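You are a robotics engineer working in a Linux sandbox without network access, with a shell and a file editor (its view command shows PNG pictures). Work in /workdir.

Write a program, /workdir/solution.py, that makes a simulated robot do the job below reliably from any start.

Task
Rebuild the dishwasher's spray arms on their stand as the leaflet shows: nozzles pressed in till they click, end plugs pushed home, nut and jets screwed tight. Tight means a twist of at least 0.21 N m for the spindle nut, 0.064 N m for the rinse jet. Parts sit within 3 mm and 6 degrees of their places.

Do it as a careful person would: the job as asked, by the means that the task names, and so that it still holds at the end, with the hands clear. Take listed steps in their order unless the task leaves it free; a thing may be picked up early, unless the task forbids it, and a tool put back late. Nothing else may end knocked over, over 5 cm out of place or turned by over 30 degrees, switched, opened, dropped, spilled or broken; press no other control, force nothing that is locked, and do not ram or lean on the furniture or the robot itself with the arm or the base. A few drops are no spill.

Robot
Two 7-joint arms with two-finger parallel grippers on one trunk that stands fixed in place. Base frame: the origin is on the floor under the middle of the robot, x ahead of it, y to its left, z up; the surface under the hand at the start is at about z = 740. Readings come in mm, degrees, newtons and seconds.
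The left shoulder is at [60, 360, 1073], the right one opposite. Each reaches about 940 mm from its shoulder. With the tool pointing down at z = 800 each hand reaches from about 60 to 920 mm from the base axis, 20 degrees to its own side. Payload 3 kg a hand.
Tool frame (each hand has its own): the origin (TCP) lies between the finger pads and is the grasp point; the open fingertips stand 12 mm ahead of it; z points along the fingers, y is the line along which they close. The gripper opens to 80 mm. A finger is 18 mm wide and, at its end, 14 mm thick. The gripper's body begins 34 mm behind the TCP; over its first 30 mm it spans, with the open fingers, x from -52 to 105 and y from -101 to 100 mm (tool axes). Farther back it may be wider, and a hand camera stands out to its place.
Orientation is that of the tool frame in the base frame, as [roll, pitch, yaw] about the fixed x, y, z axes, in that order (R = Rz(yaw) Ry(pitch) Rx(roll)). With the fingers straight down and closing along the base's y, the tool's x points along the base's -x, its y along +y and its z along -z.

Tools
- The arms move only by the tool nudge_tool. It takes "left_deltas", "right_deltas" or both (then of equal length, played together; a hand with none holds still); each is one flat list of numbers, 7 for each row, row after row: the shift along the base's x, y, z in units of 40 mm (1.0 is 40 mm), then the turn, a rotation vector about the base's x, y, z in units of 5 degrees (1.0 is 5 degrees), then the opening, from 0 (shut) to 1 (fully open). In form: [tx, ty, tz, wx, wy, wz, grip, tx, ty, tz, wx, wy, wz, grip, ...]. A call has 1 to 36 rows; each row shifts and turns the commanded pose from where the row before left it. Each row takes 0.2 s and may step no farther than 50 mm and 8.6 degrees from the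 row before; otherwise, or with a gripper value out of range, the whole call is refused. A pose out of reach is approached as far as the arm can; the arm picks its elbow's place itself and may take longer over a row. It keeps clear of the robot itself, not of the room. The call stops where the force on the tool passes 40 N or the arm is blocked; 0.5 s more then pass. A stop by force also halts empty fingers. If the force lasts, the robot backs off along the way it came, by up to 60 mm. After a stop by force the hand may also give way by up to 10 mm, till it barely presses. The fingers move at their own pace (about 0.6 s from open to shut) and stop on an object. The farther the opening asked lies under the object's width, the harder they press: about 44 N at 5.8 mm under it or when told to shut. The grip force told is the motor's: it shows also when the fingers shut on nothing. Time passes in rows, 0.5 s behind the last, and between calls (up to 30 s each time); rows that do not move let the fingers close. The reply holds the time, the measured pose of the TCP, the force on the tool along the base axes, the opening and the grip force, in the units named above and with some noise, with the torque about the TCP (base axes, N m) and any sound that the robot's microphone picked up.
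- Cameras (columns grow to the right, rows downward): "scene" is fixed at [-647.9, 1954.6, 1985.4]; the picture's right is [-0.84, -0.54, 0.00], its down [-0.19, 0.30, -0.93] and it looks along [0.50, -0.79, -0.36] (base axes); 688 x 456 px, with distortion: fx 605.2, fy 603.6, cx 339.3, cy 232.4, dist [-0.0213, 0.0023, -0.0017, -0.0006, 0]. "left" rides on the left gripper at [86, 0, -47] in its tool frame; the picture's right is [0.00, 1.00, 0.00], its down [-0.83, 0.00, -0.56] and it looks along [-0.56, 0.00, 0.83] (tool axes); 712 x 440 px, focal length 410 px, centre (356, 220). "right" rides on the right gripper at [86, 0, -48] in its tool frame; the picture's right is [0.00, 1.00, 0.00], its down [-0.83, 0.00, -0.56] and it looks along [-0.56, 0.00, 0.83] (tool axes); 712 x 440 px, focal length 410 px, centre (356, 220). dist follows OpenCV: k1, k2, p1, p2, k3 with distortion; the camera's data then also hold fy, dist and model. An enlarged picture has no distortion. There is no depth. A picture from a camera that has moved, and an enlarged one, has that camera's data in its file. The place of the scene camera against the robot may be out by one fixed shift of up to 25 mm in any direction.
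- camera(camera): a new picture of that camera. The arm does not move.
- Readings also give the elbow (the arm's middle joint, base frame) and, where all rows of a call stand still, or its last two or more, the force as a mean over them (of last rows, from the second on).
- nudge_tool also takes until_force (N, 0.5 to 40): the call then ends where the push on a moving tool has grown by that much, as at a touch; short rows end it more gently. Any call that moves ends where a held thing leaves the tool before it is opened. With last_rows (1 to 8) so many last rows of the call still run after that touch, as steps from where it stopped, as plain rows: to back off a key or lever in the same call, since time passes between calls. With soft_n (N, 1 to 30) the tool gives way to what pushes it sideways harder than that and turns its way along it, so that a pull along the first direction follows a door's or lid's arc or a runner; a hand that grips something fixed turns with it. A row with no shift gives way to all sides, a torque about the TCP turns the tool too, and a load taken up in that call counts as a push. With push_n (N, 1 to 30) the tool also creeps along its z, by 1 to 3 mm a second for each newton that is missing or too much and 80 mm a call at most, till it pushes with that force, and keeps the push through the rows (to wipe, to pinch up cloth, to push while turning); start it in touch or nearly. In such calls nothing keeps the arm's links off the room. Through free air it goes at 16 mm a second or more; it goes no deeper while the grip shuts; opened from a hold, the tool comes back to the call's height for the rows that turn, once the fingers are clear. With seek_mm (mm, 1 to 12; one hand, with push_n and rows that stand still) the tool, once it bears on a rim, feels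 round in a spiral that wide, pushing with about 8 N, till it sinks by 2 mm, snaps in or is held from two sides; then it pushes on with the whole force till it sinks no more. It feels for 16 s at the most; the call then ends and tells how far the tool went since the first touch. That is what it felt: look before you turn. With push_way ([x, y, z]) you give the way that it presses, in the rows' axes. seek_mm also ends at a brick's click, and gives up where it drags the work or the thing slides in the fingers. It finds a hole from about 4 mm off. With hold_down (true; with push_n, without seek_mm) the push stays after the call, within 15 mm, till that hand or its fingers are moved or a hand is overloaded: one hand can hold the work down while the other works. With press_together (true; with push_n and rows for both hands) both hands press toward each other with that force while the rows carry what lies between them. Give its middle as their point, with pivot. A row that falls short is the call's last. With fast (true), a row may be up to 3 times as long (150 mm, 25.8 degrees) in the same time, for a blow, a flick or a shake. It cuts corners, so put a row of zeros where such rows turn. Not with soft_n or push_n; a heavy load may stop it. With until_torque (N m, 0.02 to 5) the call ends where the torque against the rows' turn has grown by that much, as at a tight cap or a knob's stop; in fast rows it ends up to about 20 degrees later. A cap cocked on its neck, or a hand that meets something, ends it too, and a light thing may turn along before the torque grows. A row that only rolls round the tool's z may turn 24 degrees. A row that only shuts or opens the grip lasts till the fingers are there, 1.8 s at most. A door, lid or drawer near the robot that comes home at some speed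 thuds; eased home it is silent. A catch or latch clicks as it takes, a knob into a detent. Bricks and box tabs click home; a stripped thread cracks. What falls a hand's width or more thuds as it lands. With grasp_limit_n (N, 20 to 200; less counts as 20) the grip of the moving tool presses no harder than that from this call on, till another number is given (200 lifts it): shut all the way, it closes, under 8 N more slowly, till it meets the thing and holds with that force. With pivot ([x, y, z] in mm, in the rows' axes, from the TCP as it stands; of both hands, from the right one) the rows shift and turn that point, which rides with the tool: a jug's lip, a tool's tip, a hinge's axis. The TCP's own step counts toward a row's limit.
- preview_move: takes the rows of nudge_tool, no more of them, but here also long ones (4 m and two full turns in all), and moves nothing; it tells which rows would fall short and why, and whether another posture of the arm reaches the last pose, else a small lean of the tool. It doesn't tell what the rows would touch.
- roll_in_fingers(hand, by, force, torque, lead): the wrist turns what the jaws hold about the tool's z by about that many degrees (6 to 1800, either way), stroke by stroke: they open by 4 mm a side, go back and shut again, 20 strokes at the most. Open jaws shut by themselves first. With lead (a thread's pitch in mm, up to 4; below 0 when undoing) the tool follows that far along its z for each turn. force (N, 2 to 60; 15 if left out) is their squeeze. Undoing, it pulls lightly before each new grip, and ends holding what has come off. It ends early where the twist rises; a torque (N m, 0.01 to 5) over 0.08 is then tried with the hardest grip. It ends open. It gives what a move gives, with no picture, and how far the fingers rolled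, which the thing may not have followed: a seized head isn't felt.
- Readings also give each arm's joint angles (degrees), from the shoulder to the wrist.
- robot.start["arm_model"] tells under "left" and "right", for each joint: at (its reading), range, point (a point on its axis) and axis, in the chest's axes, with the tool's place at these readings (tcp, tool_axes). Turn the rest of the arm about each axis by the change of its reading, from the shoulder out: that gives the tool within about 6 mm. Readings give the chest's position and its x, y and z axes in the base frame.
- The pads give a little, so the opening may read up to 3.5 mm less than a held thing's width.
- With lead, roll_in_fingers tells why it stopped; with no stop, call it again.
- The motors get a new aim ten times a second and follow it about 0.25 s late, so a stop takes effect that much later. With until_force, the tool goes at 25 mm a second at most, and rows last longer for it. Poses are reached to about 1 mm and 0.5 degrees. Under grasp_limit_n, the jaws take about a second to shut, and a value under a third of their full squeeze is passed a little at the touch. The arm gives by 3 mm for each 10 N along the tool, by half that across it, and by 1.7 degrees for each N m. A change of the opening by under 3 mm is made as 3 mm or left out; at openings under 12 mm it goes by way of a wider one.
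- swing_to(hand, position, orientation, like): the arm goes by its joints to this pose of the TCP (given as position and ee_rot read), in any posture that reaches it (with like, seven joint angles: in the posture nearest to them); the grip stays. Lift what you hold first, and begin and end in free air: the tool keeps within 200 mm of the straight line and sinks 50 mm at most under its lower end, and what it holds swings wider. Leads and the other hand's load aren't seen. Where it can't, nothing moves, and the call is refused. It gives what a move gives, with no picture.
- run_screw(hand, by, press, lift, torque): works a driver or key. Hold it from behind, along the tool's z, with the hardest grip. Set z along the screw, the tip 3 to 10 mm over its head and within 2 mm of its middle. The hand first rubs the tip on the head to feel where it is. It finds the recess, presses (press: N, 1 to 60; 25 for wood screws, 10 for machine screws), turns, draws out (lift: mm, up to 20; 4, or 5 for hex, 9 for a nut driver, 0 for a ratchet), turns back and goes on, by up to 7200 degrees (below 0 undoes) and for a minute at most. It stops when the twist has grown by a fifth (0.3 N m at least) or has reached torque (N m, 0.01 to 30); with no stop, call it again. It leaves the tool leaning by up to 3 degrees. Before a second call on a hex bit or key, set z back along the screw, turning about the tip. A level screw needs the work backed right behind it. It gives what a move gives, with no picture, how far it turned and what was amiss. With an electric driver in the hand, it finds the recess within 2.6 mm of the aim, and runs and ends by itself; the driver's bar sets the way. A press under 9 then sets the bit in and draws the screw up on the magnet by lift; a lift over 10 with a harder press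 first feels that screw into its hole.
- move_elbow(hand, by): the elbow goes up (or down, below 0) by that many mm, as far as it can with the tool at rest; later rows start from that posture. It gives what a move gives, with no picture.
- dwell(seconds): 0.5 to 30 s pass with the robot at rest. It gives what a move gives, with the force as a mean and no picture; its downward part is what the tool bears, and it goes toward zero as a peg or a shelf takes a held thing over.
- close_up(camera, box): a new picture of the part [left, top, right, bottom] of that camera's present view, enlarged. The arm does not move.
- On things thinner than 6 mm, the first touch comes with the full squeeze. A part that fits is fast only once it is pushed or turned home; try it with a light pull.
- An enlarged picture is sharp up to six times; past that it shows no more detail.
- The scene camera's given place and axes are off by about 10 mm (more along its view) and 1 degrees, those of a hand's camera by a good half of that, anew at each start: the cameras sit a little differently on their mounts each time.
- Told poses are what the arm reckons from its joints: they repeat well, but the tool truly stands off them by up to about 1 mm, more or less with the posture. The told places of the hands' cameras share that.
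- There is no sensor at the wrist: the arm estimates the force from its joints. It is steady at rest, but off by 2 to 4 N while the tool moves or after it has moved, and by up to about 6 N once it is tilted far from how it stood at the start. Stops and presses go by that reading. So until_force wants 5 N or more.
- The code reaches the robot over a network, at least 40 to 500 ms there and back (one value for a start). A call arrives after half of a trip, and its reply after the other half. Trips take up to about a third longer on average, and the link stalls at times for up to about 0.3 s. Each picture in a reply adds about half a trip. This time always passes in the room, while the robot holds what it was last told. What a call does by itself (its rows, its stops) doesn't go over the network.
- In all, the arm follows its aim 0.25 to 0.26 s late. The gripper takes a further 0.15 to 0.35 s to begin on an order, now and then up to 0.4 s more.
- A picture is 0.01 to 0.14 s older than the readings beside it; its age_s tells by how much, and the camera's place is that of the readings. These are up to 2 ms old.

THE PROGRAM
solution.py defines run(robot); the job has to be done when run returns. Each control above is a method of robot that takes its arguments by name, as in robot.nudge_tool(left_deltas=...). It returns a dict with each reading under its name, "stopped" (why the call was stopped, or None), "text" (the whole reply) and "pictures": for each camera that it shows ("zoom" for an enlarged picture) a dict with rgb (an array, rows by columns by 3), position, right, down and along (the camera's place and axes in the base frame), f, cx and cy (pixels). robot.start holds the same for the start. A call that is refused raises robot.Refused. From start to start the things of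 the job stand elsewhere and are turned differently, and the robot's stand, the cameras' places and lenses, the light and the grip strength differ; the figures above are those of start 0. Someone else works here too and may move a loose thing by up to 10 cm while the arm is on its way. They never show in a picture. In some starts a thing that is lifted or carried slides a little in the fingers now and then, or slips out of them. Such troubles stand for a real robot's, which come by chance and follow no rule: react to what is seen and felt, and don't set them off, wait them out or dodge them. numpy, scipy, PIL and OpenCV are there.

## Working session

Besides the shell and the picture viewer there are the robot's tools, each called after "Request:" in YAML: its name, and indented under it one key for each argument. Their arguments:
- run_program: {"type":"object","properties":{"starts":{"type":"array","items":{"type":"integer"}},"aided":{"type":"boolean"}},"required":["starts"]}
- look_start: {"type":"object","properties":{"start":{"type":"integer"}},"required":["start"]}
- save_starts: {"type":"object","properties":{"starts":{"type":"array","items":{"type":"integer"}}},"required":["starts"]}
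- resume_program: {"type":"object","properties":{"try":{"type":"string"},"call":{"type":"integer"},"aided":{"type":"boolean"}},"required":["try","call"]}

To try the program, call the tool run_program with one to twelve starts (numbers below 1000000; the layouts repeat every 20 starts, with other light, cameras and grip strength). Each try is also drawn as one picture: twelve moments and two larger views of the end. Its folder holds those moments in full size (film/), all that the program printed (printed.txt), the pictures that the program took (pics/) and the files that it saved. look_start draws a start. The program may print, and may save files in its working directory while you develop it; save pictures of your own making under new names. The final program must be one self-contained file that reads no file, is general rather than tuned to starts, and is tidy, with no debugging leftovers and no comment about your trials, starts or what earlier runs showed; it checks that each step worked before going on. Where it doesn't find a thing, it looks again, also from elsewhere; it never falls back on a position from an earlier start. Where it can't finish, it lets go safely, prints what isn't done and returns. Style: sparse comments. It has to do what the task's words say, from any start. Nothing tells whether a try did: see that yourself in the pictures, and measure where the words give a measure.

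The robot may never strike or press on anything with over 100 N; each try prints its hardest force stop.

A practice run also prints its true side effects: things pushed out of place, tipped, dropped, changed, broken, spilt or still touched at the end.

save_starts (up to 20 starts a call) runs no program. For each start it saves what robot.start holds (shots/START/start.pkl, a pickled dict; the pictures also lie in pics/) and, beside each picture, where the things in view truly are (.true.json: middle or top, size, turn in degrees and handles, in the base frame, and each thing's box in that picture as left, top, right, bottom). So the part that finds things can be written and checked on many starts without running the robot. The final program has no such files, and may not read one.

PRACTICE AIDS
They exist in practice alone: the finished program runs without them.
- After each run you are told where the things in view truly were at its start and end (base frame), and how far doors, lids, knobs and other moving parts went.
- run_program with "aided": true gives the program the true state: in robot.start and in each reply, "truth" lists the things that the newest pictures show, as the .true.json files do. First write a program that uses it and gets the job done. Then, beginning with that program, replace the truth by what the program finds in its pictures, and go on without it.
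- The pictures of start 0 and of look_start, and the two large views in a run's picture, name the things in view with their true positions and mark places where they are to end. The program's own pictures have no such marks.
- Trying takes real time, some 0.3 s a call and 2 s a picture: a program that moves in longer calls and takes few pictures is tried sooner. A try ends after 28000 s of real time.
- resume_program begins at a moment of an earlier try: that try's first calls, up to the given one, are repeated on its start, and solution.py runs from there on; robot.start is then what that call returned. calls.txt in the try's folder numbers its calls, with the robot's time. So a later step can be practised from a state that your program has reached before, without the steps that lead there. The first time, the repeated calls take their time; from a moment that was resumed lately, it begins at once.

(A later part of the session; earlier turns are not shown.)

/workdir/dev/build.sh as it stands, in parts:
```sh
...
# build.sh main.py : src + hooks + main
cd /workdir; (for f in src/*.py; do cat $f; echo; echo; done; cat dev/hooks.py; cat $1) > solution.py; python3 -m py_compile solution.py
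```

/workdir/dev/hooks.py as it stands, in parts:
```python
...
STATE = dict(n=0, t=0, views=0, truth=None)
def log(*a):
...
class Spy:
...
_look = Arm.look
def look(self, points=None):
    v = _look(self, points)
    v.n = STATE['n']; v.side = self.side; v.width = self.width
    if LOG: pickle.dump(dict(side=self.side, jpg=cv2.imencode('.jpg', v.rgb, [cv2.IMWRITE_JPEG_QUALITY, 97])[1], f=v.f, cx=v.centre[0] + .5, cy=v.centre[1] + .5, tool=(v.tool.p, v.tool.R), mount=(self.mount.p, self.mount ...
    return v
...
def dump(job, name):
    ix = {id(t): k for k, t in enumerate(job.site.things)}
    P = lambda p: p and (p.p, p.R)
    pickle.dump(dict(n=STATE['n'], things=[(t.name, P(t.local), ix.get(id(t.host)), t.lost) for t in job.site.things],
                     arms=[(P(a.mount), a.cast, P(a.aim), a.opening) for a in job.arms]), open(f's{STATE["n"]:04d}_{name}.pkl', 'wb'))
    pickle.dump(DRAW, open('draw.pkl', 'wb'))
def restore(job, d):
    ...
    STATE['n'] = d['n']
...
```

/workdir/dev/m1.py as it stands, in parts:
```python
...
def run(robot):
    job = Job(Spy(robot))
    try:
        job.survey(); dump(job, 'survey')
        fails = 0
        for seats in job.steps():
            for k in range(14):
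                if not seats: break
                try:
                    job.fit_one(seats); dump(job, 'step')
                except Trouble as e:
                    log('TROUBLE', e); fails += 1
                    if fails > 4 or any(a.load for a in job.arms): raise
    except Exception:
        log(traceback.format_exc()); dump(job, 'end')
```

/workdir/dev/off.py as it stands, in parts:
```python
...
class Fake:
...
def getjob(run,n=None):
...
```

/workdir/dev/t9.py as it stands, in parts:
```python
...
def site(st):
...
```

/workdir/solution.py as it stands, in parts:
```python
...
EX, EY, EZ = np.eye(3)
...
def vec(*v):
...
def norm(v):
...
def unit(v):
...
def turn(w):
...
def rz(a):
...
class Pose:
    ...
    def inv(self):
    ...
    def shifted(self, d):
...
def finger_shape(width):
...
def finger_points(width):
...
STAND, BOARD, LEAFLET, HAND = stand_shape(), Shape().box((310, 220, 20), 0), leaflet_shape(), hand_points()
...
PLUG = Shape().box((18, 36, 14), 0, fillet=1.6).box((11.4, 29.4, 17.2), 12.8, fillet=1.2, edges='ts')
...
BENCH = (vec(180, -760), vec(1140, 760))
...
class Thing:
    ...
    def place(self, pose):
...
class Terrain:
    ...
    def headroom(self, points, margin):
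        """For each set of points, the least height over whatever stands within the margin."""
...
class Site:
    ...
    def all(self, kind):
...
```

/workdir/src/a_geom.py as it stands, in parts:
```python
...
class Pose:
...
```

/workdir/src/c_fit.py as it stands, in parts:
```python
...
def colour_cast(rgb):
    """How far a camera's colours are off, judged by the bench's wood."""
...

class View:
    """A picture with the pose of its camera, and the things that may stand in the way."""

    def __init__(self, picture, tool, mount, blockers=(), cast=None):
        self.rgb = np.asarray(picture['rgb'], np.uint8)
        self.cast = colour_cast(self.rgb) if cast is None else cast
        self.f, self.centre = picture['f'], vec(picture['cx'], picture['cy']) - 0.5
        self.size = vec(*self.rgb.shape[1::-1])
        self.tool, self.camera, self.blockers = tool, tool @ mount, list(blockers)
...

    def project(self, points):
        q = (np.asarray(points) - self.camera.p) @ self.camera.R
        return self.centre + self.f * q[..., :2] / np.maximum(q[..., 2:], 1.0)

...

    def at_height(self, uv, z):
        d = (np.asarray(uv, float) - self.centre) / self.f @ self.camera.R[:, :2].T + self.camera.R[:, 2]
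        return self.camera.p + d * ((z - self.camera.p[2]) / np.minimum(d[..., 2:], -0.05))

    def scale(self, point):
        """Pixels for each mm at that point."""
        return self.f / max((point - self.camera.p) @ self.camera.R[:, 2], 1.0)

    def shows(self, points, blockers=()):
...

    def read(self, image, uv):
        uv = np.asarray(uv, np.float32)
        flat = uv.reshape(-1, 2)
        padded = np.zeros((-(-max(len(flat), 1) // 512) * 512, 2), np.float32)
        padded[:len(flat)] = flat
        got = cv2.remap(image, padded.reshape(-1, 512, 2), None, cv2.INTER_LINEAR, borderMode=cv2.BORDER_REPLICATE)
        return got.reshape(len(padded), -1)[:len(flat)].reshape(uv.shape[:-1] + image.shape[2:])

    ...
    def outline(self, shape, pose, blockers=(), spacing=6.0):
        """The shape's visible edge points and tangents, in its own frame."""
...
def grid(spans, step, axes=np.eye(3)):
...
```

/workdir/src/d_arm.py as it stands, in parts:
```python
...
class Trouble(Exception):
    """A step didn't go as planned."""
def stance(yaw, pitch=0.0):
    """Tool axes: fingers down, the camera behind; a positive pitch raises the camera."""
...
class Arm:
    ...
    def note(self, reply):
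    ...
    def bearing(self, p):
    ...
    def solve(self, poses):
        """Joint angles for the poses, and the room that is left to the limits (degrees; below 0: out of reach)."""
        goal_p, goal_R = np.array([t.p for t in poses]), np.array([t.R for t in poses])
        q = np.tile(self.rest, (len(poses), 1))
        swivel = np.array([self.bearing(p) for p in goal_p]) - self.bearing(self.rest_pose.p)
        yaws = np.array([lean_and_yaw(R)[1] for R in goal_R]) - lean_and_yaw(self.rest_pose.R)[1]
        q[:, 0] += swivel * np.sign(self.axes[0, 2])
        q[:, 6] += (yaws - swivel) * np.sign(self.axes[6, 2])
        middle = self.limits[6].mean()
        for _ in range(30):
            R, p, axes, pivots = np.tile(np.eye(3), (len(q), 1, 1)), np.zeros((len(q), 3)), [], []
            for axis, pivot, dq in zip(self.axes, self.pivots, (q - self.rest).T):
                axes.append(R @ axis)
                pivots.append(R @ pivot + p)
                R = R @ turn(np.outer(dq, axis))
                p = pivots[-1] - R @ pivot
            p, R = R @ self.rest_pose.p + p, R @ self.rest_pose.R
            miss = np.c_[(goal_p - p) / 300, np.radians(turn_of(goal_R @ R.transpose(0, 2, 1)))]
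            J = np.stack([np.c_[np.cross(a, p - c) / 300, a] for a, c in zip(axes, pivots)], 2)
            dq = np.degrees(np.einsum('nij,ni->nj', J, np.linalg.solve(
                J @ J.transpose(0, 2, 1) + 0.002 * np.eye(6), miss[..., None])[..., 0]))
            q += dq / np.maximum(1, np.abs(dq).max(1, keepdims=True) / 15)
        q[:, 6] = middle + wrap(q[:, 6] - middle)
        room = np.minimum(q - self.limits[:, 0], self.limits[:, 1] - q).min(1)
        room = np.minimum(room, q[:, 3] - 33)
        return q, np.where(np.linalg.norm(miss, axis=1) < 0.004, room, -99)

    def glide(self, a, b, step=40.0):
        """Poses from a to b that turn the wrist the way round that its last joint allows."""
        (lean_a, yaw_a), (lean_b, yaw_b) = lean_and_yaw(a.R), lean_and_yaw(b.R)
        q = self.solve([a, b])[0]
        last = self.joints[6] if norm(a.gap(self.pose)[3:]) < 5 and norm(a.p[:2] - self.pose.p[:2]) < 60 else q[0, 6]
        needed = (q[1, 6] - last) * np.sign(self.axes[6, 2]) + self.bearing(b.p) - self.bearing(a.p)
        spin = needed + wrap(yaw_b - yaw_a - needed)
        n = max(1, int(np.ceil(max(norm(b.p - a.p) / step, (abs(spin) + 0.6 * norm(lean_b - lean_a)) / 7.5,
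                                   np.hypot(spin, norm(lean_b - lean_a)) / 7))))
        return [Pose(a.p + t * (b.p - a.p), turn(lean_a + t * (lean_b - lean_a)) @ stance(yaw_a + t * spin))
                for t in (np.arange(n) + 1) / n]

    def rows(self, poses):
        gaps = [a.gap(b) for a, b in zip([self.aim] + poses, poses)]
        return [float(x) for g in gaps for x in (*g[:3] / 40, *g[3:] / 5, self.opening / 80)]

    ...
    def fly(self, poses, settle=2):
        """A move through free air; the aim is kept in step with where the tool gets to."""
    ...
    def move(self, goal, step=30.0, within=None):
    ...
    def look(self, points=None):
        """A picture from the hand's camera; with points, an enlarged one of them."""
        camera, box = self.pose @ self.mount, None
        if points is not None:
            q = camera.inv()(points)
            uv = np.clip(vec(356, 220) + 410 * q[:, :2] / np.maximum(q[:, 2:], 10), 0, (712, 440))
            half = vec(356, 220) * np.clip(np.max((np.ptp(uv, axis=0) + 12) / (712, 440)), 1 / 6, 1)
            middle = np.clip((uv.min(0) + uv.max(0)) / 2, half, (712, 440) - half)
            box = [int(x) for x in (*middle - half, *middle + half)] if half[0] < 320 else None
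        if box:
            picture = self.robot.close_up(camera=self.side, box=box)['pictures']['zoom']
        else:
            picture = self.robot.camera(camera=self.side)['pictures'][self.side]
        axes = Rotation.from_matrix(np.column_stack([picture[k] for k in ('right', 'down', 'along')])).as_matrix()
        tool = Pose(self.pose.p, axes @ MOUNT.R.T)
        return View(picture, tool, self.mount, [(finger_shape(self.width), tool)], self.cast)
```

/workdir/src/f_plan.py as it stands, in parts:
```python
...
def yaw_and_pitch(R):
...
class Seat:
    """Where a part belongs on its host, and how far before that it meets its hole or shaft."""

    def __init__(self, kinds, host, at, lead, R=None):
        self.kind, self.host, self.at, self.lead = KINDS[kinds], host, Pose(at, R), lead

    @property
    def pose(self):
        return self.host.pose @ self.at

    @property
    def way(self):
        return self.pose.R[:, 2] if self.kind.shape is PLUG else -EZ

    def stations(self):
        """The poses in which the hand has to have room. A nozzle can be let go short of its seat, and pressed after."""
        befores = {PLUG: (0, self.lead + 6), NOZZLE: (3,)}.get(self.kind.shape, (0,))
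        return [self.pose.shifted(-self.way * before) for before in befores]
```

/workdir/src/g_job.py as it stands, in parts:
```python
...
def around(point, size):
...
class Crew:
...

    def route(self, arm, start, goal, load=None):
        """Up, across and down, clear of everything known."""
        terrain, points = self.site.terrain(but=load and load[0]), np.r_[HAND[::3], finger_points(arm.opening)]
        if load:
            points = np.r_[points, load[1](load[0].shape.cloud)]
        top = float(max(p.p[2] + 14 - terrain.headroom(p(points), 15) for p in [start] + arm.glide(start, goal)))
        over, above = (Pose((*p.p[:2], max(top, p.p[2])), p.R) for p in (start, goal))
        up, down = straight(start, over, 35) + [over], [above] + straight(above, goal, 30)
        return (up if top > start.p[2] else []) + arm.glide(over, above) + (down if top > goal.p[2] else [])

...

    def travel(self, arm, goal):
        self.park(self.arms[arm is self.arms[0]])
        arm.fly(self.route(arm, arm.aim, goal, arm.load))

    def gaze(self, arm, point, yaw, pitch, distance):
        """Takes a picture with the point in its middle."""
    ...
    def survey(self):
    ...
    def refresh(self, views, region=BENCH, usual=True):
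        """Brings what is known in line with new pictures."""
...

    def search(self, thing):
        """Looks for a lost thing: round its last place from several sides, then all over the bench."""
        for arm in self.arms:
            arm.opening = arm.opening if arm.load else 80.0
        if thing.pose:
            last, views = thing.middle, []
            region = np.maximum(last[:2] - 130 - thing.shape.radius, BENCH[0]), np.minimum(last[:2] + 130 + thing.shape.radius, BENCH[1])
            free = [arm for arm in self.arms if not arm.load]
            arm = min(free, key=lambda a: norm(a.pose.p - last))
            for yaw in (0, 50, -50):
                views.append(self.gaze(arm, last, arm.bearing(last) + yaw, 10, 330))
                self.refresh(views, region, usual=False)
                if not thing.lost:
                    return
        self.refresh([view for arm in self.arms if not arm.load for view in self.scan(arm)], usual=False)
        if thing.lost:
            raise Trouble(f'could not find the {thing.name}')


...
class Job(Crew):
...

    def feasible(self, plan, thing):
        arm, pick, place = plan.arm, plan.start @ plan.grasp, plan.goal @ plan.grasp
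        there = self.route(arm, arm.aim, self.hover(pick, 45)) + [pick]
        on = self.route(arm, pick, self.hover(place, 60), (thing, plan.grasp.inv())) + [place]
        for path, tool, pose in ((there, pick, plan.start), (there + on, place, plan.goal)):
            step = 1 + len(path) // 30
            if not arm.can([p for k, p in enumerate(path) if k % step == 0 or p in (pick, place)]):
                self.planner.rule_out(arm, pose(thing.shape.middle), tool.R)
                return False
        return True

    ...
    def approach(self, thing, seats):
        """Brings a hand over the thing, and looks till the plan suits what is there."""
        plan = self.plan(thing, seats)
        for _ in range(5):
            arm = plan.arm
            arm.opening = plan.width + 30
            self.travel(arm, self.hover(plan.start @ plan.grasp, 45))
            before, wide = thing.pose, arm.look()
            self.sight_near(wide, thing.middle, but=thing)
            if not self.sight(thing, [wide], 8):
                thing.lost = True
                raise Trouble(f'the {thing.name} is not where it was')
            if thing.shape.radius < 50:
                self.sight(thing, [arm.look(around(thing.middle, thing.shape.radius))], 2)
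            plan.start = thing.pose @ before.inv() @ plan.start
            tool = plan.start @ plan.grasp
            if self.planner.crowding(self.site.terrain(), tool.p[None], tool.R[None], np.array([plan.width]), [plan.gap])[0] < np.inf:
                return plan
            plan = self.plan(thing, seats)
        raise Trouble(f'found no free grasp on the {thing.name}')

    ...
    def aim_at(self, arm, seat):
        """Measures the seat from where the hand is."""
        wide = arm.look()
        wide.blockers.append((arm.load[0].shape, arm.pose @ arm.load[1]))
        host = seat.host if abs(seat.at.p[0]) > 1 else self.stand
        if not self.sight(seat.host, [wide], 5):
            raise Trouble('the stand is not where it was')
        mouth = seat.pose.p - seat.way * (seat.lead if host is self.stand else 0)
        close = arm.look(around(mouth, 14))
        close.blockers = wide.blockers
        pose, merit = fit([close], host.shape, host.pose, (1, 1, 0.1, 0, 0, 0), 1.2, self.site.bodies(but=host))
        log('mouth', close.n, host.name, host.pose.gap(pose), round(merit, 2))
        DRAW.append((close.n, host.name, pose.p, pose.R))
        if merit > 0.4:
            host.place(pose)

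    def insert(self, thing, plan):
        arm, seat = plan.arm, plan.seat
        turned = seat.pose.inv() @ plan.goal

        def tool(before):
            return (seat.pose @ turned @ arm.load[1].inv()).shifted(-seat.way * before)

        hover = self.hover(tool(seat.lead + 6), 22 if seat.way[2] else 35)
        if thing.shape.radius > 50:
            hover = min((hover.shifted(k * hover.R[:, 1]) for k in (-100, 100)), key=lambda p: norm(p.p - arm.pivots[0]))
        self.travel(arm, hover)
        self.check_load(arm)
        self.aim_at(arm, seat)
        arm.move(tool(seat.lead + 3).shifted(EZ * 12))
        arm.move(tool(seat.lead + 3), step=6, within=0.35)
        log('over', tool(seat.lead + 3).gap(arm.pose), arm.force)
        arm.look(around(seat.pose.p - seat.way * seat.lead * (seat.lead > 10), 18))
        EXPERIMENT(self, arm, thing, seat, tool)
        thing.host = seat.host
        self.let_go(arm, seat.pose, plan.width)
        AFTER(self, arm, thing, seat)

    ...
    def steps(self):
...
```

View /tmp/m.png

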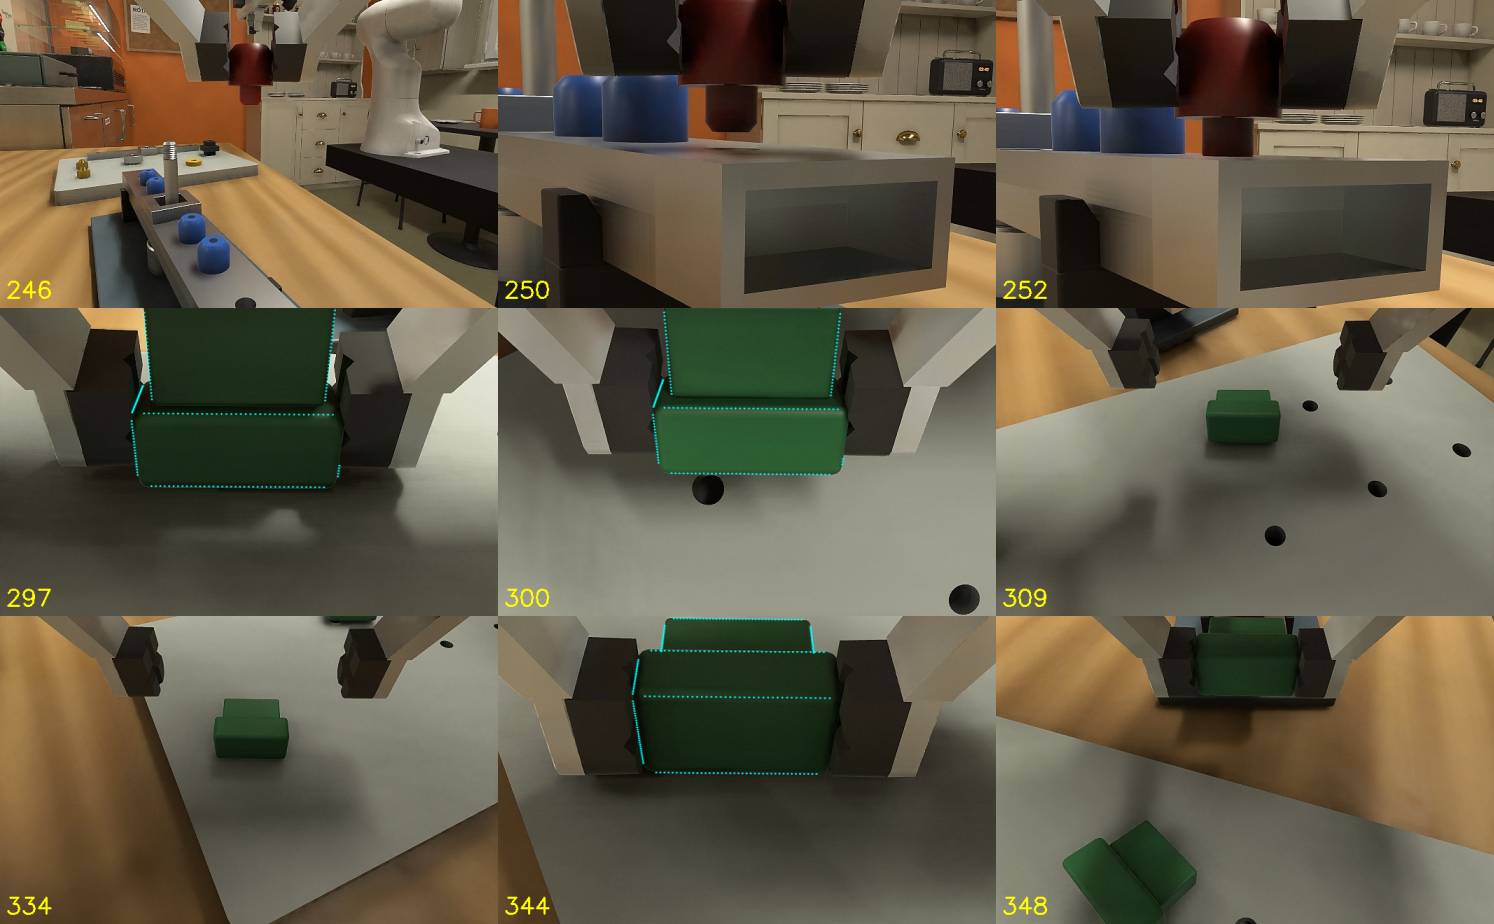

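```bash
cd /workdir && grep -E "^\[(26[2-9]|27[0-9]|28[0-4]) " runs/014_start3/log.txt | grep "nudge\|preview" | sed 's/ head pan, tilt: \[[^]]*\]//; s/F\[.*g[0-9.]* q/ q/' | cut -c1-420;  grep -E "^\[(13[0-9]|14[0-9]|15[0-9]) " runs/014_start3/log.txt | grep "nudge\|preview" | sed 's/ head pan, tilt: \[[^]]*\]//; s/F\[.*g[0-9.]* q/ q/' | cut -c1-150; cat > /tmp/t.py <<'E'
exec(open('/workdir/dev/off.py').read())
job=getjob('014_start3',262); a=job.arms[1]
print(a.solve([Pose((500,198,814),stance(y,-45)) for y in (-69,-99,-129)]+[Pose((491,130,814),stance(-129,-45))]))
E
python3 /tmp/t.py
```

```text
[262 388s]   . nudge_tool {'right_deltas': 3} [641.3, -2.7, 779.5] [-180.0, 6.0, 164.9]  q[28, 46, 4, 97, -13, 34, 57]
[263 392s]   . nudge_tool {'right_deltas': 7} [641.0, -2.7, 959.4] [-180.0, 6.0, 164.9]  q[27, 28, 6, 98, -10, 51, 53]
[264 395s]   . nudge_tool {'right_deltas': 14} [399.8, -479.8, 1049.5] [179.8, -0.1, 179.8]  q[-1, -34, -18, 153, -11, 60, -10]
[265 395s]   . preview_move {'left_deltas': 29} every row is in reach
[266 395s]   . preview_move {'left_deltas': 27} every row is in reach
[267 402s]   . nudge_tool {'left_deltas': 30} [616.8, -16.2, 800.9] [-179.7, -45.2, 29.4]  q[20, 46, 26, 101, -86, 58, -49]
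[270 404s]   . nudge_tool {'left_deltas': 4} [631.6, 0.3, 780.3] [180.0, -44.7, 22.5]  q[17, 47, 23, 102, -94, 50, -50]
[271 405s]   . nudge_tool {'left_deltas': 3} [630.6, 0.0, 780.2] [179.8, -45.2, 22.7]  q[18, 47, 23, 102, -94, 50, -49]
[272 407s]   . nudge_tool {'left_deltas': 7, 'until_force': 9} [630.5, -0.0, 755.8] [179.9, -45.2, 22.6]  q[18, 51, 23, 100, -96, 51, -48]
[273 408s]   . nudge_tool {'left_deltas': 3} [630.7, -0.0, 756.1] [179.8, -45.2, 22.6]  q[18, 51, 23, 100, -96, 51, -48]
[274 410s]   . nudge_tool {'left_deltas': 2} [630.8, -0.1, 756.3] [-179.6, -44.9, 22.2]  q[18, 51, 23, 100, -96, 51, -49]
[276 411s]   . nudge_tool {'left_deltas': 3} [630.9, -0.2, 768.5] [-179.6, -44.9, 22.2]  q[17, 49, 24, 101, -95, 51, -50]
[277 416s]   . nudge_tool {'left_deltas': 23} [500.3, 198.8, 897.2] [179.6, 45.2, 110.7]  q[-46, 33, 41, 134, -113, -26, 37]
[281 419s]   . nudge_tool {'left_deltas': 5} [500.1, 198.1, 827.3] [-179.8, 45.2, 111.3]  q[-52, 50, 44, 134, -110, -14, 22]
[282 420s]   . nudge_tool {'left_deltas': 5} [500.0, 198.7, 814.6] [-179.8, 45.2, 111.3]  q[-54, 53, 44, 134, -111, -12, 20]
[283 421s]   . nudge_tool {'left_deltas': 3} [500.4, 197.8, 815.8] [-179.8, 45.2, 111.3]  q[-54, 53, 45, 134, -111, -12, 20]
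[284 423s]   . nudge_tool {'left_deltas': 3} [500.4, 197.8, 814.6] [-179.8, 45.2, 111.3]  q[-54, 53, 45, 134, -111, -12, 20]
[130 219s]   . nudge_tool {'left_deltas': 3} [530.3, 400.6, 776.4] [180.0, -45.0, 149.9]  q[21, 41, -20, 110, -7, 71, -24]
[131 220s]   . nudge_tool {'left_deltas': 3} [529.4, 400.4, 776.5] [180.0, -45.0, 150.4]  q[21, 41, -20, 110, -7, 72, -24]
[132 221s]   . nudge_tool {'left_deltas': 2} [529.5, 400.4, 776.5] [180.0, -45.0, 150.4]  q[21, 41, -20, 110, -7, 72, -24]
[134 222s]   . nudge_tool {'left_deltas': 3} [529.5, 400.2, 788.2] [180.0, -45.0, 150.4]  q[22, 39, -20, 111, -8, 72, -24]
[135 228s]   . nudge_tool {'left_deltas': 23} [496.8, 131.8, 897.6] [-180.0, 45.0, 51.3]  q[2, 18, 13, 126, 41, 65, -141]
[139 230s]   . nudge_tool {'left_deltas': 5} [497.0, 131.5, 826.8] [-179.9, 45.0, 51.3]  q[5, 27, 11, 124, 43, 59, -146]
[140 231s]   . nudge_tool {'left_deltas': 5} [498.0, 131.3, 814.5] [-179.9, 45.0, 51.3]  q[5, 29, 11, 124, 43, 58, -147]
[141 233s]   . nudge_tool {'left_deltas': 3} [497.1, 130.2, 814.6] [-179.9, 45.0, 51.3]  q[5, 29, 11, 124, 43, 58, -147]
[142 234s]   . nudge_tool {'left_deltas': 3} [497.1, 131.2, 814.5] [-180.0, 45.7, 51.2]  q[5, 29, 11, 124, 44, 58, -147]
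[143 235s]   . nudge_tool {'left_deltas': 3} [497.7, 130.5, 815.0] [-179.9, 45.0, 51.3]  q[5, 29, 11, 124, 43, 58, -147]
[145 236s]   . nudge_tool {'left_deltas': 8, 'until_force': 8} [497.5, 130.7, 812.5] [-179.9, 45.0, 51.3]  q[5, 29, 11, 124, 43, 57, -147] stopped in 
[147 239s]   . nudge_tool {'left_deltas': 9, 'until_force': 13} [497.4, 131.0, 808.2] [-179.9, 45.0, 51.3]  q[5, 30, 11, 123, 43, 57, -147] stopped in
[149 240s]   . nudge_tool {'left_deltas': 2} [497.4, 131.0, 808.2] [-179.9, 45.0, 51.3]  q[5, 30, 11, 123, 43, 57, -147]
[150 242s]   . nudge_tool {'left_deltas': 3} [497.4, 130.8, 833.0] [-179.9, 45.0, 51.3]  q[4, 26, 11, 124, 43, 59, -145]
[152 245s]   . nudge_tool {'left_deltas': 11} [492.6, 124.2, 842.1] [-179.8, 0.2, 44.8]  q[29, 15, 0, 139, 0, 27, -107]
[154 246s]   . nudge_tool {'left_deltas': 3} [492.7, 124.2, 826.4] [-179.8, 0.2, 44.8]  q[29, 17, 0, 138, 0, 24, -107]
[155 249s]   . nudge_tool {'left_deltas': 14, 'until_force': 22} [493.2, 124.2, 818.0] [-179.8, 0.2, 44.8]  q[29, 19, 0, 138, 0, 24, -107] heard: snap
[156 251s]   . nudge_tool {'left_deltas': 3} [491.7, 124.7, 840.5] [-180.0, -0.2, 44.8]  q[29, 15, 0, 139, 0, 26, -106]
[158 251s]   . preview_move {'left_deltas': 8} every row is in reach
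[159 251s]   . preview_move {'left_deltas': 24} every row is in reach
(array([[  13.32,   17.56,    0.53,  142.77,  103.72,   36.55, -152.45],
       [   9.14,   21.45,   -0.37,  135.97,   68.88,   49.43, -149.58],
       [   9.45,   27.3 ,   -1.37,  124.62,   43.45,   63.4 , -153.41],
       [  16.32,   27.78,   -0.31,  124.1 ,   48.56,   60.52, -150.12]]), array([31.23, 38.03, 49.38, 49.9 ]))
```

```bash
cd /workdir && python3 - <<'E'
s=open('src/d_arm.py').read()
s=s.replace("room = np.minimum(room, q[:, 3] - 33)","room = np.minimum(room, np.minimum(q[:, 3] - 33, q[:, 5] - 2))")
a=s.index("        n = max(1, int(np.ceil(max(norm(b.p - a.p) / step"); b=s.index("    def rows(self")
s=s[:a]+'''        middle = (lean_a + lean_b) / 2 * (norm(lean_a - lean_b) < 25)
        tilt = 2 * max(norm(lean_a - middle), norm(lean_b - middle))
        n = 2 * int(np.ceil(max(norm(b.p - a.p) / step, (abs(spin) + 0.6 * tilt) / 7.5, np.hypot(spin, tilt) / 7, 1) / 2))
        return [Pose(a.p + t * (b.p - a.p), turn(middle + abs(2 * t - 1) * ((lean_a, lean_b)[int(t > 0.5)] - middle)) @ stance(yaw_a + t * spin))
                for t in (np.arange(n) + 1) / n]

'''+s[b:]
s=s.replace('''"""Poses from a to b that turn the wrist the way round that its last joint allows."""''','''"""Poses from a to b. The tool passes through upright, and turns the way round that the last joint allows."""''')
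s=s.replace('''    def look(self, points=None):''','''    def would_see(self, tool, points):
        """Whether the points would be in the picture, past the fingers and the load, with the tool in that pose."""
        blockers = [(finger_shape(self.width), tool)] + ([(self.load[0].shape, tool @ self.load[1])] if self.load else [])
        return Sight(tool @ self.mount, blockers).shows(points).all()

    def look(self, points=None):''')
s=s.replace('''        return View(picture, tool, self.mount, [(finger_shape(self.width), tool)], self.cast)''','''        return View(picture, tool, self.mount, [(finger_shape(self.width), tool)], self.cast)''')
open('src/d_arm.py','w').write(s)

s=open('src/c_fit.py').read()
a=s.index("class View:"); b=s.index("    def project(self")
s=s[:a]+'''class Sight:
    """A camera at a pose, with the things that may stand in its way."""

    def __init__(self, camera, blockers, f=410.0, centre=(356, 220), size=(712, 440)):
        self.camera, self.blockers, self.f = camera, list(blockers), f
        self.centre, self.size = vec(*centre) - 0.5, vec(*size)

'''+s[b:]
s=s.replace('''    def read(self, image, uv):''','''
class View(Sight):
    """A picture from a hand's camera."""

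    def __init__(self, picture, tool, mount, blockers=(), cast=None):
        self.rgb, self.tool = np.asarray(picture['rgb'], np.uint8), tool
        super().__init__(tool @ mount, blockers, picture['f'], (picture['cx'], picture['cy']), self.rgb.shape[1::-1])
        self.cast = colour_cast(self.rgb) if cast is None else cast
        self.tone = cv2.GaussianBlur(np.log(self.rgb.astype(np.float32) + 25), (0, 0), 0.9)
        self._slopes, self._likeness = None, {}

    def read(self, image, uv):''')
a=s.index("    def at_height("); b=s.index("    def scale(")
s=s[:a]+s[b:]
open('src/c_fit.py','w').write(s)

s=open('src/g_job.py').read()
s=s.replace('''        hover = self.hover(tool(seat.lead + 6), 22 if seat.way[2] else 35)
        if thing.shape.radius > 50:
            hover = min((hover.shifted(k * hover.R[:, 1]) for k in (-100, 100)), key=lambda p: norm(p.p - arm.pivots[0]))
        self.travel(arm, hover)
''','''        self.travel(arm, self.vantage(arm, tool(seat.lead + 6), seat.mouth))
''')
s=s.replace('''    def feasible(self''','''    def vantage(self, arm, tool, point):
        """A pose over a tool pose from which the camera sees round the point, past the load."""
        start, terrain = self.hover(tool, 22), self.site.terrain()
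        shifts = grid((120, 120, 20), 20, rz(yaw_and_pitch(tool.R)[0])) + 20 * EZ
        inward = unit(arm.pivots[0] - tool.p)
        for shift in sorted(shifts, key=lambda s: norm(s) - 0.2 * s @ inward):
            pose = start.shifted(shift)
            if terrain.headroom(pose(arm.outline()), 15) > 10 and arm.would_see(pose, around(point, 10)):
                return pose
        return start.shifted(40 * EZ)

    def feasible(self''')
s=s.replace('''        mouth = seat.pose.p - seat.way * (seat.lead if host is self.stand else 0)
        close = arm.look(around(mouth, 14))''','''        close = arm.look(around(seat.mouth, 14))''')
s=s.replace('''        terrain, points = self.site.terrain(but=load and load[0]), np.r_[HAND[::3], finger_points(arm.opening)]
        if load:
            points = np.r_[points, load[1](load[0].shape.cloud)]
''','''        terrain, points = self.site.terrain(but=load and load[0]), arm.outline(load)
''')
s=s.replace('''        arm.move(tool(seat.lead + 3).shifted(EZ * 12))
''','''        self.travel(arm, tool(seat.lead + 3).shifted(EZ * 12), margin=4)
''')
s=s.replace("def route(self, arm, start, goal, load=None):","def route(self, arm, start, goal, load=None, margin=15):")
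s=s.replace("p.p[2] + 14 - terrain.headroom(p(points), 15)","p.p[2] + margin - terrain.headroom(p(points), margin)")
s=s.replace("def travel(self, arm, goal):","def travel(self, arm, goal, margin=15):").replace("arm.fly(self.route(arm, arm.aim, goal, arm.load))","arm.fly(self.route(arm, arm.aim, goal, arm.load, margin))")
s=s.replace('''                thing.lost = True
                raise Trouble(f'the {thing.name} is not where it was')
''','''                thing.lost = True
                self.search(thing, [wide])
                plan = self.plan(thing, seats)
                continue
''')
a=s.index("    def search(self"); b=s.index("        self.refresh([view for arm in self.arms if not arm.load")
s=s[:a]+'''    def search(self, thing, views=()):
        """Looks for a lost thing: round its last place from several sides, then all over the bench."""
        views = list(views)
        if thing.pose:
            last, reach = thing.middle, 130 + thing.shape.radius
            region = np.maximum(last[:2] - reach, BENCH[0]), np.minimum(last[:2] + reach, BENCH[1])
            arm = min((arm for arm in self.arms if not arm.load), key=lambda a: norm(a.pose.p - last))
            for yaw in [None] * len(views) + [0, 50, -50]:
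                if yaw is not None:
                    arm.opening = 80.0
                    views.append(self.gaze(arm, last, arm.bearing(last) + yaw, 10, 330))
                self.refresh(views, region, usual=False)
                if not thing.lost:
                    return
'''+s[b:]
s=s.replace("        on = self.route(arm, pick, self.hover(place, 60), (thing, plan.grasp.inv())) + [place]\n","        on = self.route(arm, pick, self.hover(place, 60), (thing, plan.grasp.inv())) + [place]\n        on += arm.glide(self.hover(place, 60), Pose(place.p + 130 * EZ, stance(yaw_and_pitch(place.R)[0])))\n")
open('src/g_job.py','w').write(s)

s=open('src/d_arm.py').read()
s=s.replace('''    def would_see(self''','''    def outline(self, load=None):
        """Points on the hand and on what it holds, in the tool's frame."""
        load = load or self.load
        return np.vstack([HAND[::3], finger_points(max(self.width, self.opening))] + ([load[1](load[0].shape.cloud)] if load else []))

    def would_see(self''')
open('src/d_arm.py','w').write(s)

s=open('src/f_plan.py').read()
s=s.replace('''    def stations(self):''','''    @property
    def mouth(self):
        """The hole, or the spindle's top."""
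        if norm(self.at.p[:2]) < 1:
            return self.pose.p + self.lead * EZ
        return self.pose.p + self.way * 14 * (self.kind.shape is PLUG)

    def stations(self):''')
open('src/f_plan.py','w').write(s)

s=open('dev/m1.py').read()
s=s.replace('''    job = Job(Spy(robot))
    try:
        job.survey(); dump(job, 'survey')
        fails = 0
        for seats in job.steps():
''','''    job = begin(robot)
    try:
        if not RESUME: job.survey(); dump(job, 'survey')
        fails = 0
        for seats in job.steps():
            seats = [s for s in seats if not any(t.host and norm(t.pose.p - s.pose.p) < 5 for t in job.site.all(s.kind))]
''')
open('dev/m1.py','w').write(s)
s=open('dev/hooks.py').read()
s+='''RESUME = None
def begin(robot):
    spy = Spy(robot)
    if RESUME: spy.start = RESUME['start']
    job = Job(spy)
    if RESUME:
        restore(job, RESUME)
        for a in job.arms: a.note(robot.start)
    return job
'''
open('dev/hooks.py','w').write(s)
open('dev/res.py','w').write('''import sys,glob,pickle,base64,os,subprocess
run,n,main=sys.argv[1],int(sys.argv[2]),sys.argv[3]
d=pickle.load(open(sorted(glob.glob(f'/workdir/runs/{run}/s{n:04d}_*.pkl'))[0],'rb'))
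if 'start' not in d:
    st=pickle.load(open(f"/workdir/shots/{int(run.split('start')[1].split('_')[0])}/start.pkl",'rb')); d['start']={k:v for k,v in st.items() if k not in('pictures','truth')}
subprocess.run(['/workdir/dev/build.sh',main])
open('/workdir/solution.py','a').write(f"import base64\\nRESUME = pickle.loads(base64.b64decode({base64.b64encode(pickle.dumps(d))!r}))\\n")
''')
s=open('dev/hooks.py').read()
s=s.replace("pickle.dump(dict(n=STATE['n'], ","pickle.dump(dict(n=STATE['n'], start={k: v for k, v in job.robot.start.items() if k not in ('pictures', 'truth')}, ")
open('dev/hooks.py','w').write(s)
E
ls runs/014_start14/s0*; python3 dev/res.py 014_start14 284 dev/m1.py
```

```text
runs/014_start14/s0040_survey.pkl
runs/014_start14/s0066_step.pkl
runs/014_start14/s0093_step.pkl
runs/014_start14/s0126_step.pkl
runs/014_start14/s0157_step.pkl
runs/014_start14/s0183_step.pkl
runs/014_start14/s0211_step.pkl
runs/014_start14/s0229_step.pkl
runs/014_start14/s0256_step.pkl
runs/014_start14/s0284_step.pkl
runs/014_start14/s0305_step.pkl
runs/014_start14/s0330_step.pkl
runs/014_start14/s0348_end.pkl
```

Request:
resume_program:
  try: "014_start14"
  call: 284
  aided: true

```text
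start 14: the program ran to its end; ended at 606 s after 102 calls; force stops 0; side effects: arm plug1 is still touched; picture: runs/015_start14/film.png
truly, at the start (base frame, mm): spray arm stand middle [638.0, 28.0, 793.0], turned -78.0 degrees; bearing bush middle [523.0, -276.0, 769.0], turned -77.0 degrees; steel wash arm middle [650.0, 401.0, 774.0], turned -5.0 degrees; square coupling middle [544.0, -340.0, 775.0], turned -77.0 degrees; steel rinse arm middle [666.0, -378.0, 768.0], turned -77.0 degrees; thrust ring middle [586.0, -260.0, 764.0], turned -77.0 degrees; arm end plug middle [699.0, 283.0, 775.0], turned -98.0 degrees; arm end plug middle [767.0, 277.0, 775.0], turned -98.0 degrees; spindle nut middle [688.0, -298.0, 768.0], turned -77.0 degrees; blue wash nozzle middle [534.0, 341.0, 763.0], turned -95.0 degrees; blue wash nozzle middle [589.0, 337.0, 763.0], turned -95.0 degrees; blue wash nozzle middle [583.0, 277.0, 763.0], turned -95.0 degrees; blue wash nozzle middle [638.0, 272.0, 763.0], turned -95.0 degrees; red wash nozzle middle [543.0, 213.0, 748.0], turned -46.0 degrees; red wash nozzle middle [644.0, 332.0, 763.0], turned -95.0 degrees; rinse jet middle [752.0, -221.0, 765.0], turned -77.0 degrees
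truly, at the end (base frame, mm): spray arm stand middle [640.0, 20.0, 793.0], turned -77.0 degrees; steel wash arm middle [640.0, 18.0, 788.0], turned -77.0 degrees; square coupling middle [544.0, -340.0, 775.0], turned -77.0 degrees; steel rinse arm middle [666.0, -378.0, 768.0], turned -77.0 degrees; thrust ring middle [586.0, -260.0, 764.0], turned -77.0 degrees; arm end plug middle [680.0, -135.0, 826.0], turned -76.0 degrees; spindle nut middle [688.0, -298.0, 768.0], turned -77.0 degrees; blue wash nozzle middle [622.0, 98.0, 795.0], turned -97.0 degrees; blue wash nozzle middle [659.0, -62.0, 796.0], turned -97.0 degrees; blue wash nozzle middle [651.0, -28.0, 795.0], turned -97.0 degrees; blue wash nozzle middle [630.0, 65.0, 795.0], turned -96.0 degrees; red wash nozzle middle [614.0, 131.0, 796.0], turned 28.0 degrees; red wash nozzle middle [666.0, -95.0, 796.0], turned -97.0 degrees; rinse jet middle [752.0, -221.0, 765.0], turned -77.0 degrees; rinse jet middle [766.0, -279.0, 765.0], turned -77.0 degrees; grey draining board middle [648.0, -302.0, 750.0], turned -77.0 degrees
```

```bash
cd /workdir && W=330 dev/lg 015_start14 284 | grep -v "sight.*board\|preview" | sed 's/ q\[[^]]*\]//; s/stopped in row.*/STOP/' | tail -80
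```

```text
[284 0s] plan end plug left 5.0 RELAY [700.33 281.64 760.02] [-92. -15.] [700.   380.   767.97] [-90.  45.] [-2.39  0.   15.93] 36 7.0
[288 458s] sight 288 end plug [ 0.42 -0.65  0.04  0.    0.    3.18] 0.63
[288 458s] sight 288 end plug [-0.33  0.06  0.05  0.    0.   -2.8 ] 0.72
[289 458s] sight 289 end plug [0.02 0.23 0.17 0.   0.   0.32] 0.75
[294 467s]   . nudge_tool {'left_deltas': 7, 'until_force': 9} [699.9, 284.3, 775.9] [-179.5, 14.8, 85.5] F[0.4, 1.2, 0.6] T[-0.05, 0.15, -0.04] w49.6 g0.1
[299 474s] grip end plug 35.2 36 [ 0.18  0.09  0.03  0.02  0.19 -0.03]
[300 474s] load 300 end plug [ 0.68 -0.59 -0.82 -0.11  0.86  0.07] 0.74 35.2
[303 480s] load 303 end plug [ 0.69 -0.01 -0.15 -0.07  1.8   0.04] 0.82 35.2
[305 484s]   . nudge_tool {'left_deltas': 8, 'until_force': 5} [700.9, 367.7, 776.5] [-179.7, -44.1, 90.0] F[-2.1, 1.0, 4.1] T[-0.2, -0.17, 0.06] w35.2 g44.1
[305 484s] laid [ 0.28  0.04 -0.75 -0.04  0.19  0.08] [-2.1  1.   4.1]
[308 488s] left [-0.04 -0.2   0.56 -0.06  0.   -0.16]
[308 488s] plan end plug left 0.6 final [700.   380.   769.18] [-90.  -0.] [604.89 182.23 783.88] [-78.  -0.] [-6.25  0.    2.  ] 36 7.0
[312 493s] sight 312 end plug [  0.61 -11.46  -0.02   0.     0.     0.48] 0.7
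[313 493s] sight 313 end plug [-0.02  0.18 -0.06 -0.   -0.    0.1 ] 0.63
[316 498s]   . nudge_tool {'left_deltas': 6, 'until_force': 9} [701.3, 366.6, 775.3] [179.8, 0.1, 90.5] F[-0.1, 0.3, 0.3] T[-0.04, -0.03, 0.17] w50.0 g0.1
[321 506s] grip end plug 35.2 36 [-0.01 -0.02  0.04 -0.1   0.1   0.02]
[322 506s] load 322 end plug [-0.22 -0.46  0.48 -0.06 -1.08  0.07] 0.73 35.2
[325 510s] load 325 end plug [-0.3   0.04  0.18  0.   -0.11  0.05] 0.75 35.2
[326 510s] sight 326 wash arm [ 2.09 -0.34 -0.   -0.   -0.    1.35] 0.42
[327 510s] mouth 327 wash arm [-0.03 -0.    0.    0.    0.    0.  ] 0.75
[332 518s] over [ 0.23  0.41 -0.4   0.01  0.02  0.09] [ 1.   0.7 -0.3]
[334 524s]   . nudge_tool {'left_deltas': 17, 'until_force': 6} [605.5, 179.7, 791.5] [-179.8, -1.3, 104.0] F[-0.5, 1.0, -0.6] T[-0.28, 0.02, 0.03] w35.2 g44.0
[334 524s] in False [1.39 0.16 0.7  0.08 0.14 0.09] [-0.5  1.  -0.6] 
[336 526s]   . nudge_tool {'left_deltas': 9, 'until_force': 12} [605.4, 178.0, 790.5] [-179.8, -1.2, 103.8] F[-0.2, 3.7, -0.3] T[-0.24, 0.2, -0.08] w35.2 g43.9 STOP
[336 526s] press True [ 1.29 -1.54 -0.3  -0.02  0.11 -0.11] [-0.2  3.7 -0.3] 
[337 526s] TRUTH [('spray arm stand', [638.0, 28.0, 793.0], -78.0, 0), ('steel wash arm', [639.0, 26.0, 788.0], -77.0, 0), ('arm end plug', [607.0, 167.0, 784.0], 104.0, 179), ('arm end plug', [767.0, 277.0, 775.0], 168.0, 90)]
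[338 529s]   . nudge_tool {'left_deltas': 7, 'until_force': 18} [606.0, 175.3, 790.3] [-179.7, -1.4, 103.7] F[-4.3, 15.0, 0.0] T[-0.19, 0.26, -0.25] w35.2 g43.9
[338 529s] press False [ 1.89 -4.24 -0.5   0.15  0.26 -0.2 ] [-4.3 15.   0. ] 
[339 529s] TRUTH [('spray arm stand', [638.0, 25.0, 793.0], -78.0, 0), ('steel wash arm', [640.0, 23.0, 788.0], -77.0, 0), ('arm end plug', [608.0, 164.0, 784.0], 104.0, 178), ('arm end plug', [767.0, 277.0, 775.0], 168.0, 90)]
[340 531s]   . nudge_tool {'left_deltas': 5, 'until_force': 25} [606.5, 169.6, 790.2] [-179.7, -1.4, 103.6] F[-3.1, 15.2, 0.9] T[-0.18, 0.21, -0.34] w35.2 g44.1
[340 531s] press False [ 2.39 -9.94 -0.6   0.15  0.26 -0.3 ] [-3.1 15.2  0.9] 
[341 531s] TRUTH [('spray arm stand', [640.0, 20.0, 793.0], -77.0, 0), ('steel wash arm', [641.0, 18.0, 788.0], -77.0, 0), ('arm end plug', [608.0, 158.0, 784.0], 104.0, 178), ('arm end plug', [767.0, 277.0, 775.0], 168.0, 90)]
[342 531s] TRUTH [('spray arm stand', [640.0, 20.0, 793.0], -77.0, 0), ('arm end plug', [608.0, 158.0, 784.0], 104.0, 178), ('arm end plug', [767.0, 277.0, 775.0], 168.0, 90)]
[344 535s] left [-0.28 -0.55  0.4  -0.32 -0.39 -0.21]
[344 535s] plan end plug left 5.2 RELAY [768.74 275.71 760.04] [-93. -15.] [770.   250.   767.97] [-120.   45.] [-2.39  0.   15.93] 36 7.0
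[348 546s] sight 348 end plug [-1.41  0.61  0.03  0.    0.   -1.95] 0.76
[349 546s] sight 349 end plug [-0.06  0.03  0.09  0.    0.   -0.12] 0.74
[354 554s]   . nudge_tool {'left_deltas': 6, 'until_force': 9} [768.0, 278.6, 775.7] [180.0, 15.1, 85.4] F[1.1, 2.0, -0.1] T[-0.17, 0.21, -0.06] w50.4 g0.1
[357 558s] grip end plug 35.2 36 [ 0.02 -0.14  0.5   0.3  -0.03 -0.1 ]
[358 558s] load 358 end plug [ 0.05 -0.56 -0.52 -0.09  0.13 -0.01] 0.69 35.2
[361 564s] load 361 end plug [-0.12 -0.03 -0.01 -0.09 -0.05  0.09] 0.79 35.2
[363 569s]   . nudge_tool {'left_deltas': 8, 'until_force': 5} [764.2, 238.1, 777.0] [-179.7, -45.0, 59.9] F[-0.9, 0.7, 1.3] T[-0.3, -0.17, 0.02] w35.2 g44.5 STOP
[363 569s] laid [ 0.04 -0.61 -0.84  0.18  0.06  0.06] [-0.9  0.7  1.3]
[366 573s] left [-0.3   0.2  -0.5  -0.05  0.11  0.07]
[366 573s] plan end plug left 1.5 final [770.   250.   769.18] [60.  0.] [ 679.15 -127.78  783.89] [-76.  -0.] [-6.25 -0.    2.  ] 36 7.0
[370 582s] sight 370 end plug [-2.42 -6.33 -0.05  0.   -0.    2.43] 0.71
[371 582s] sight 371 end plug [ 0.06  0.15 -0.11  0.    0.    0.03] 0.72
[376 590s]   . nudge_tool {'left_deltas': 7, 'until_force': 9} [767.1, 241.8, 774.8] [-179.7, 0.1, -117.7] F[0.5, 1.3, 1.2] T[-0.19, 0.09, -0.06] w50.0 g0.1
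[381 597s] grip end plug 35.2 36 [-0.52 -0.15  0.14 -0.13  0.41 -0.37]
[382 597s] load 382 end plug [-0.29 -0.64  0.1   0.08  0.31 -0.08] 0.66 35.2
[385 605s] load 385 end plug [-0.28  0.14  0.18  0.03  0.8   0.02] 0.67 35.2
[386 605s] sight 386 wash arm [0. 0. 0. 0. 0. 0.] None
[386 605s] TROUBLE the stand is not where it was
[386 605s] Traceback (most recent call last):
  File "solution.py", line 1609, in run
    job.fit_one(seats); dump(job, 'step')
  File "solution.py", line 1487, in fit_one
    self.insert(thing, plan)
  File "solution.py", line 1469, in insert
    self.aim_at(arm, seat)
  File "solution.py", line 1451, in aim_at
    raise Trouble('the stand is not where it was')
<run_path>.Trouble: the stand is not where it was
```

```bash
cd /workdir && python3 dev/vw.py 015_start14 3 0.7 326 327 333 335 337 341 386; grep -c heard runs/015_start14/log.txt
```

```text
0
```

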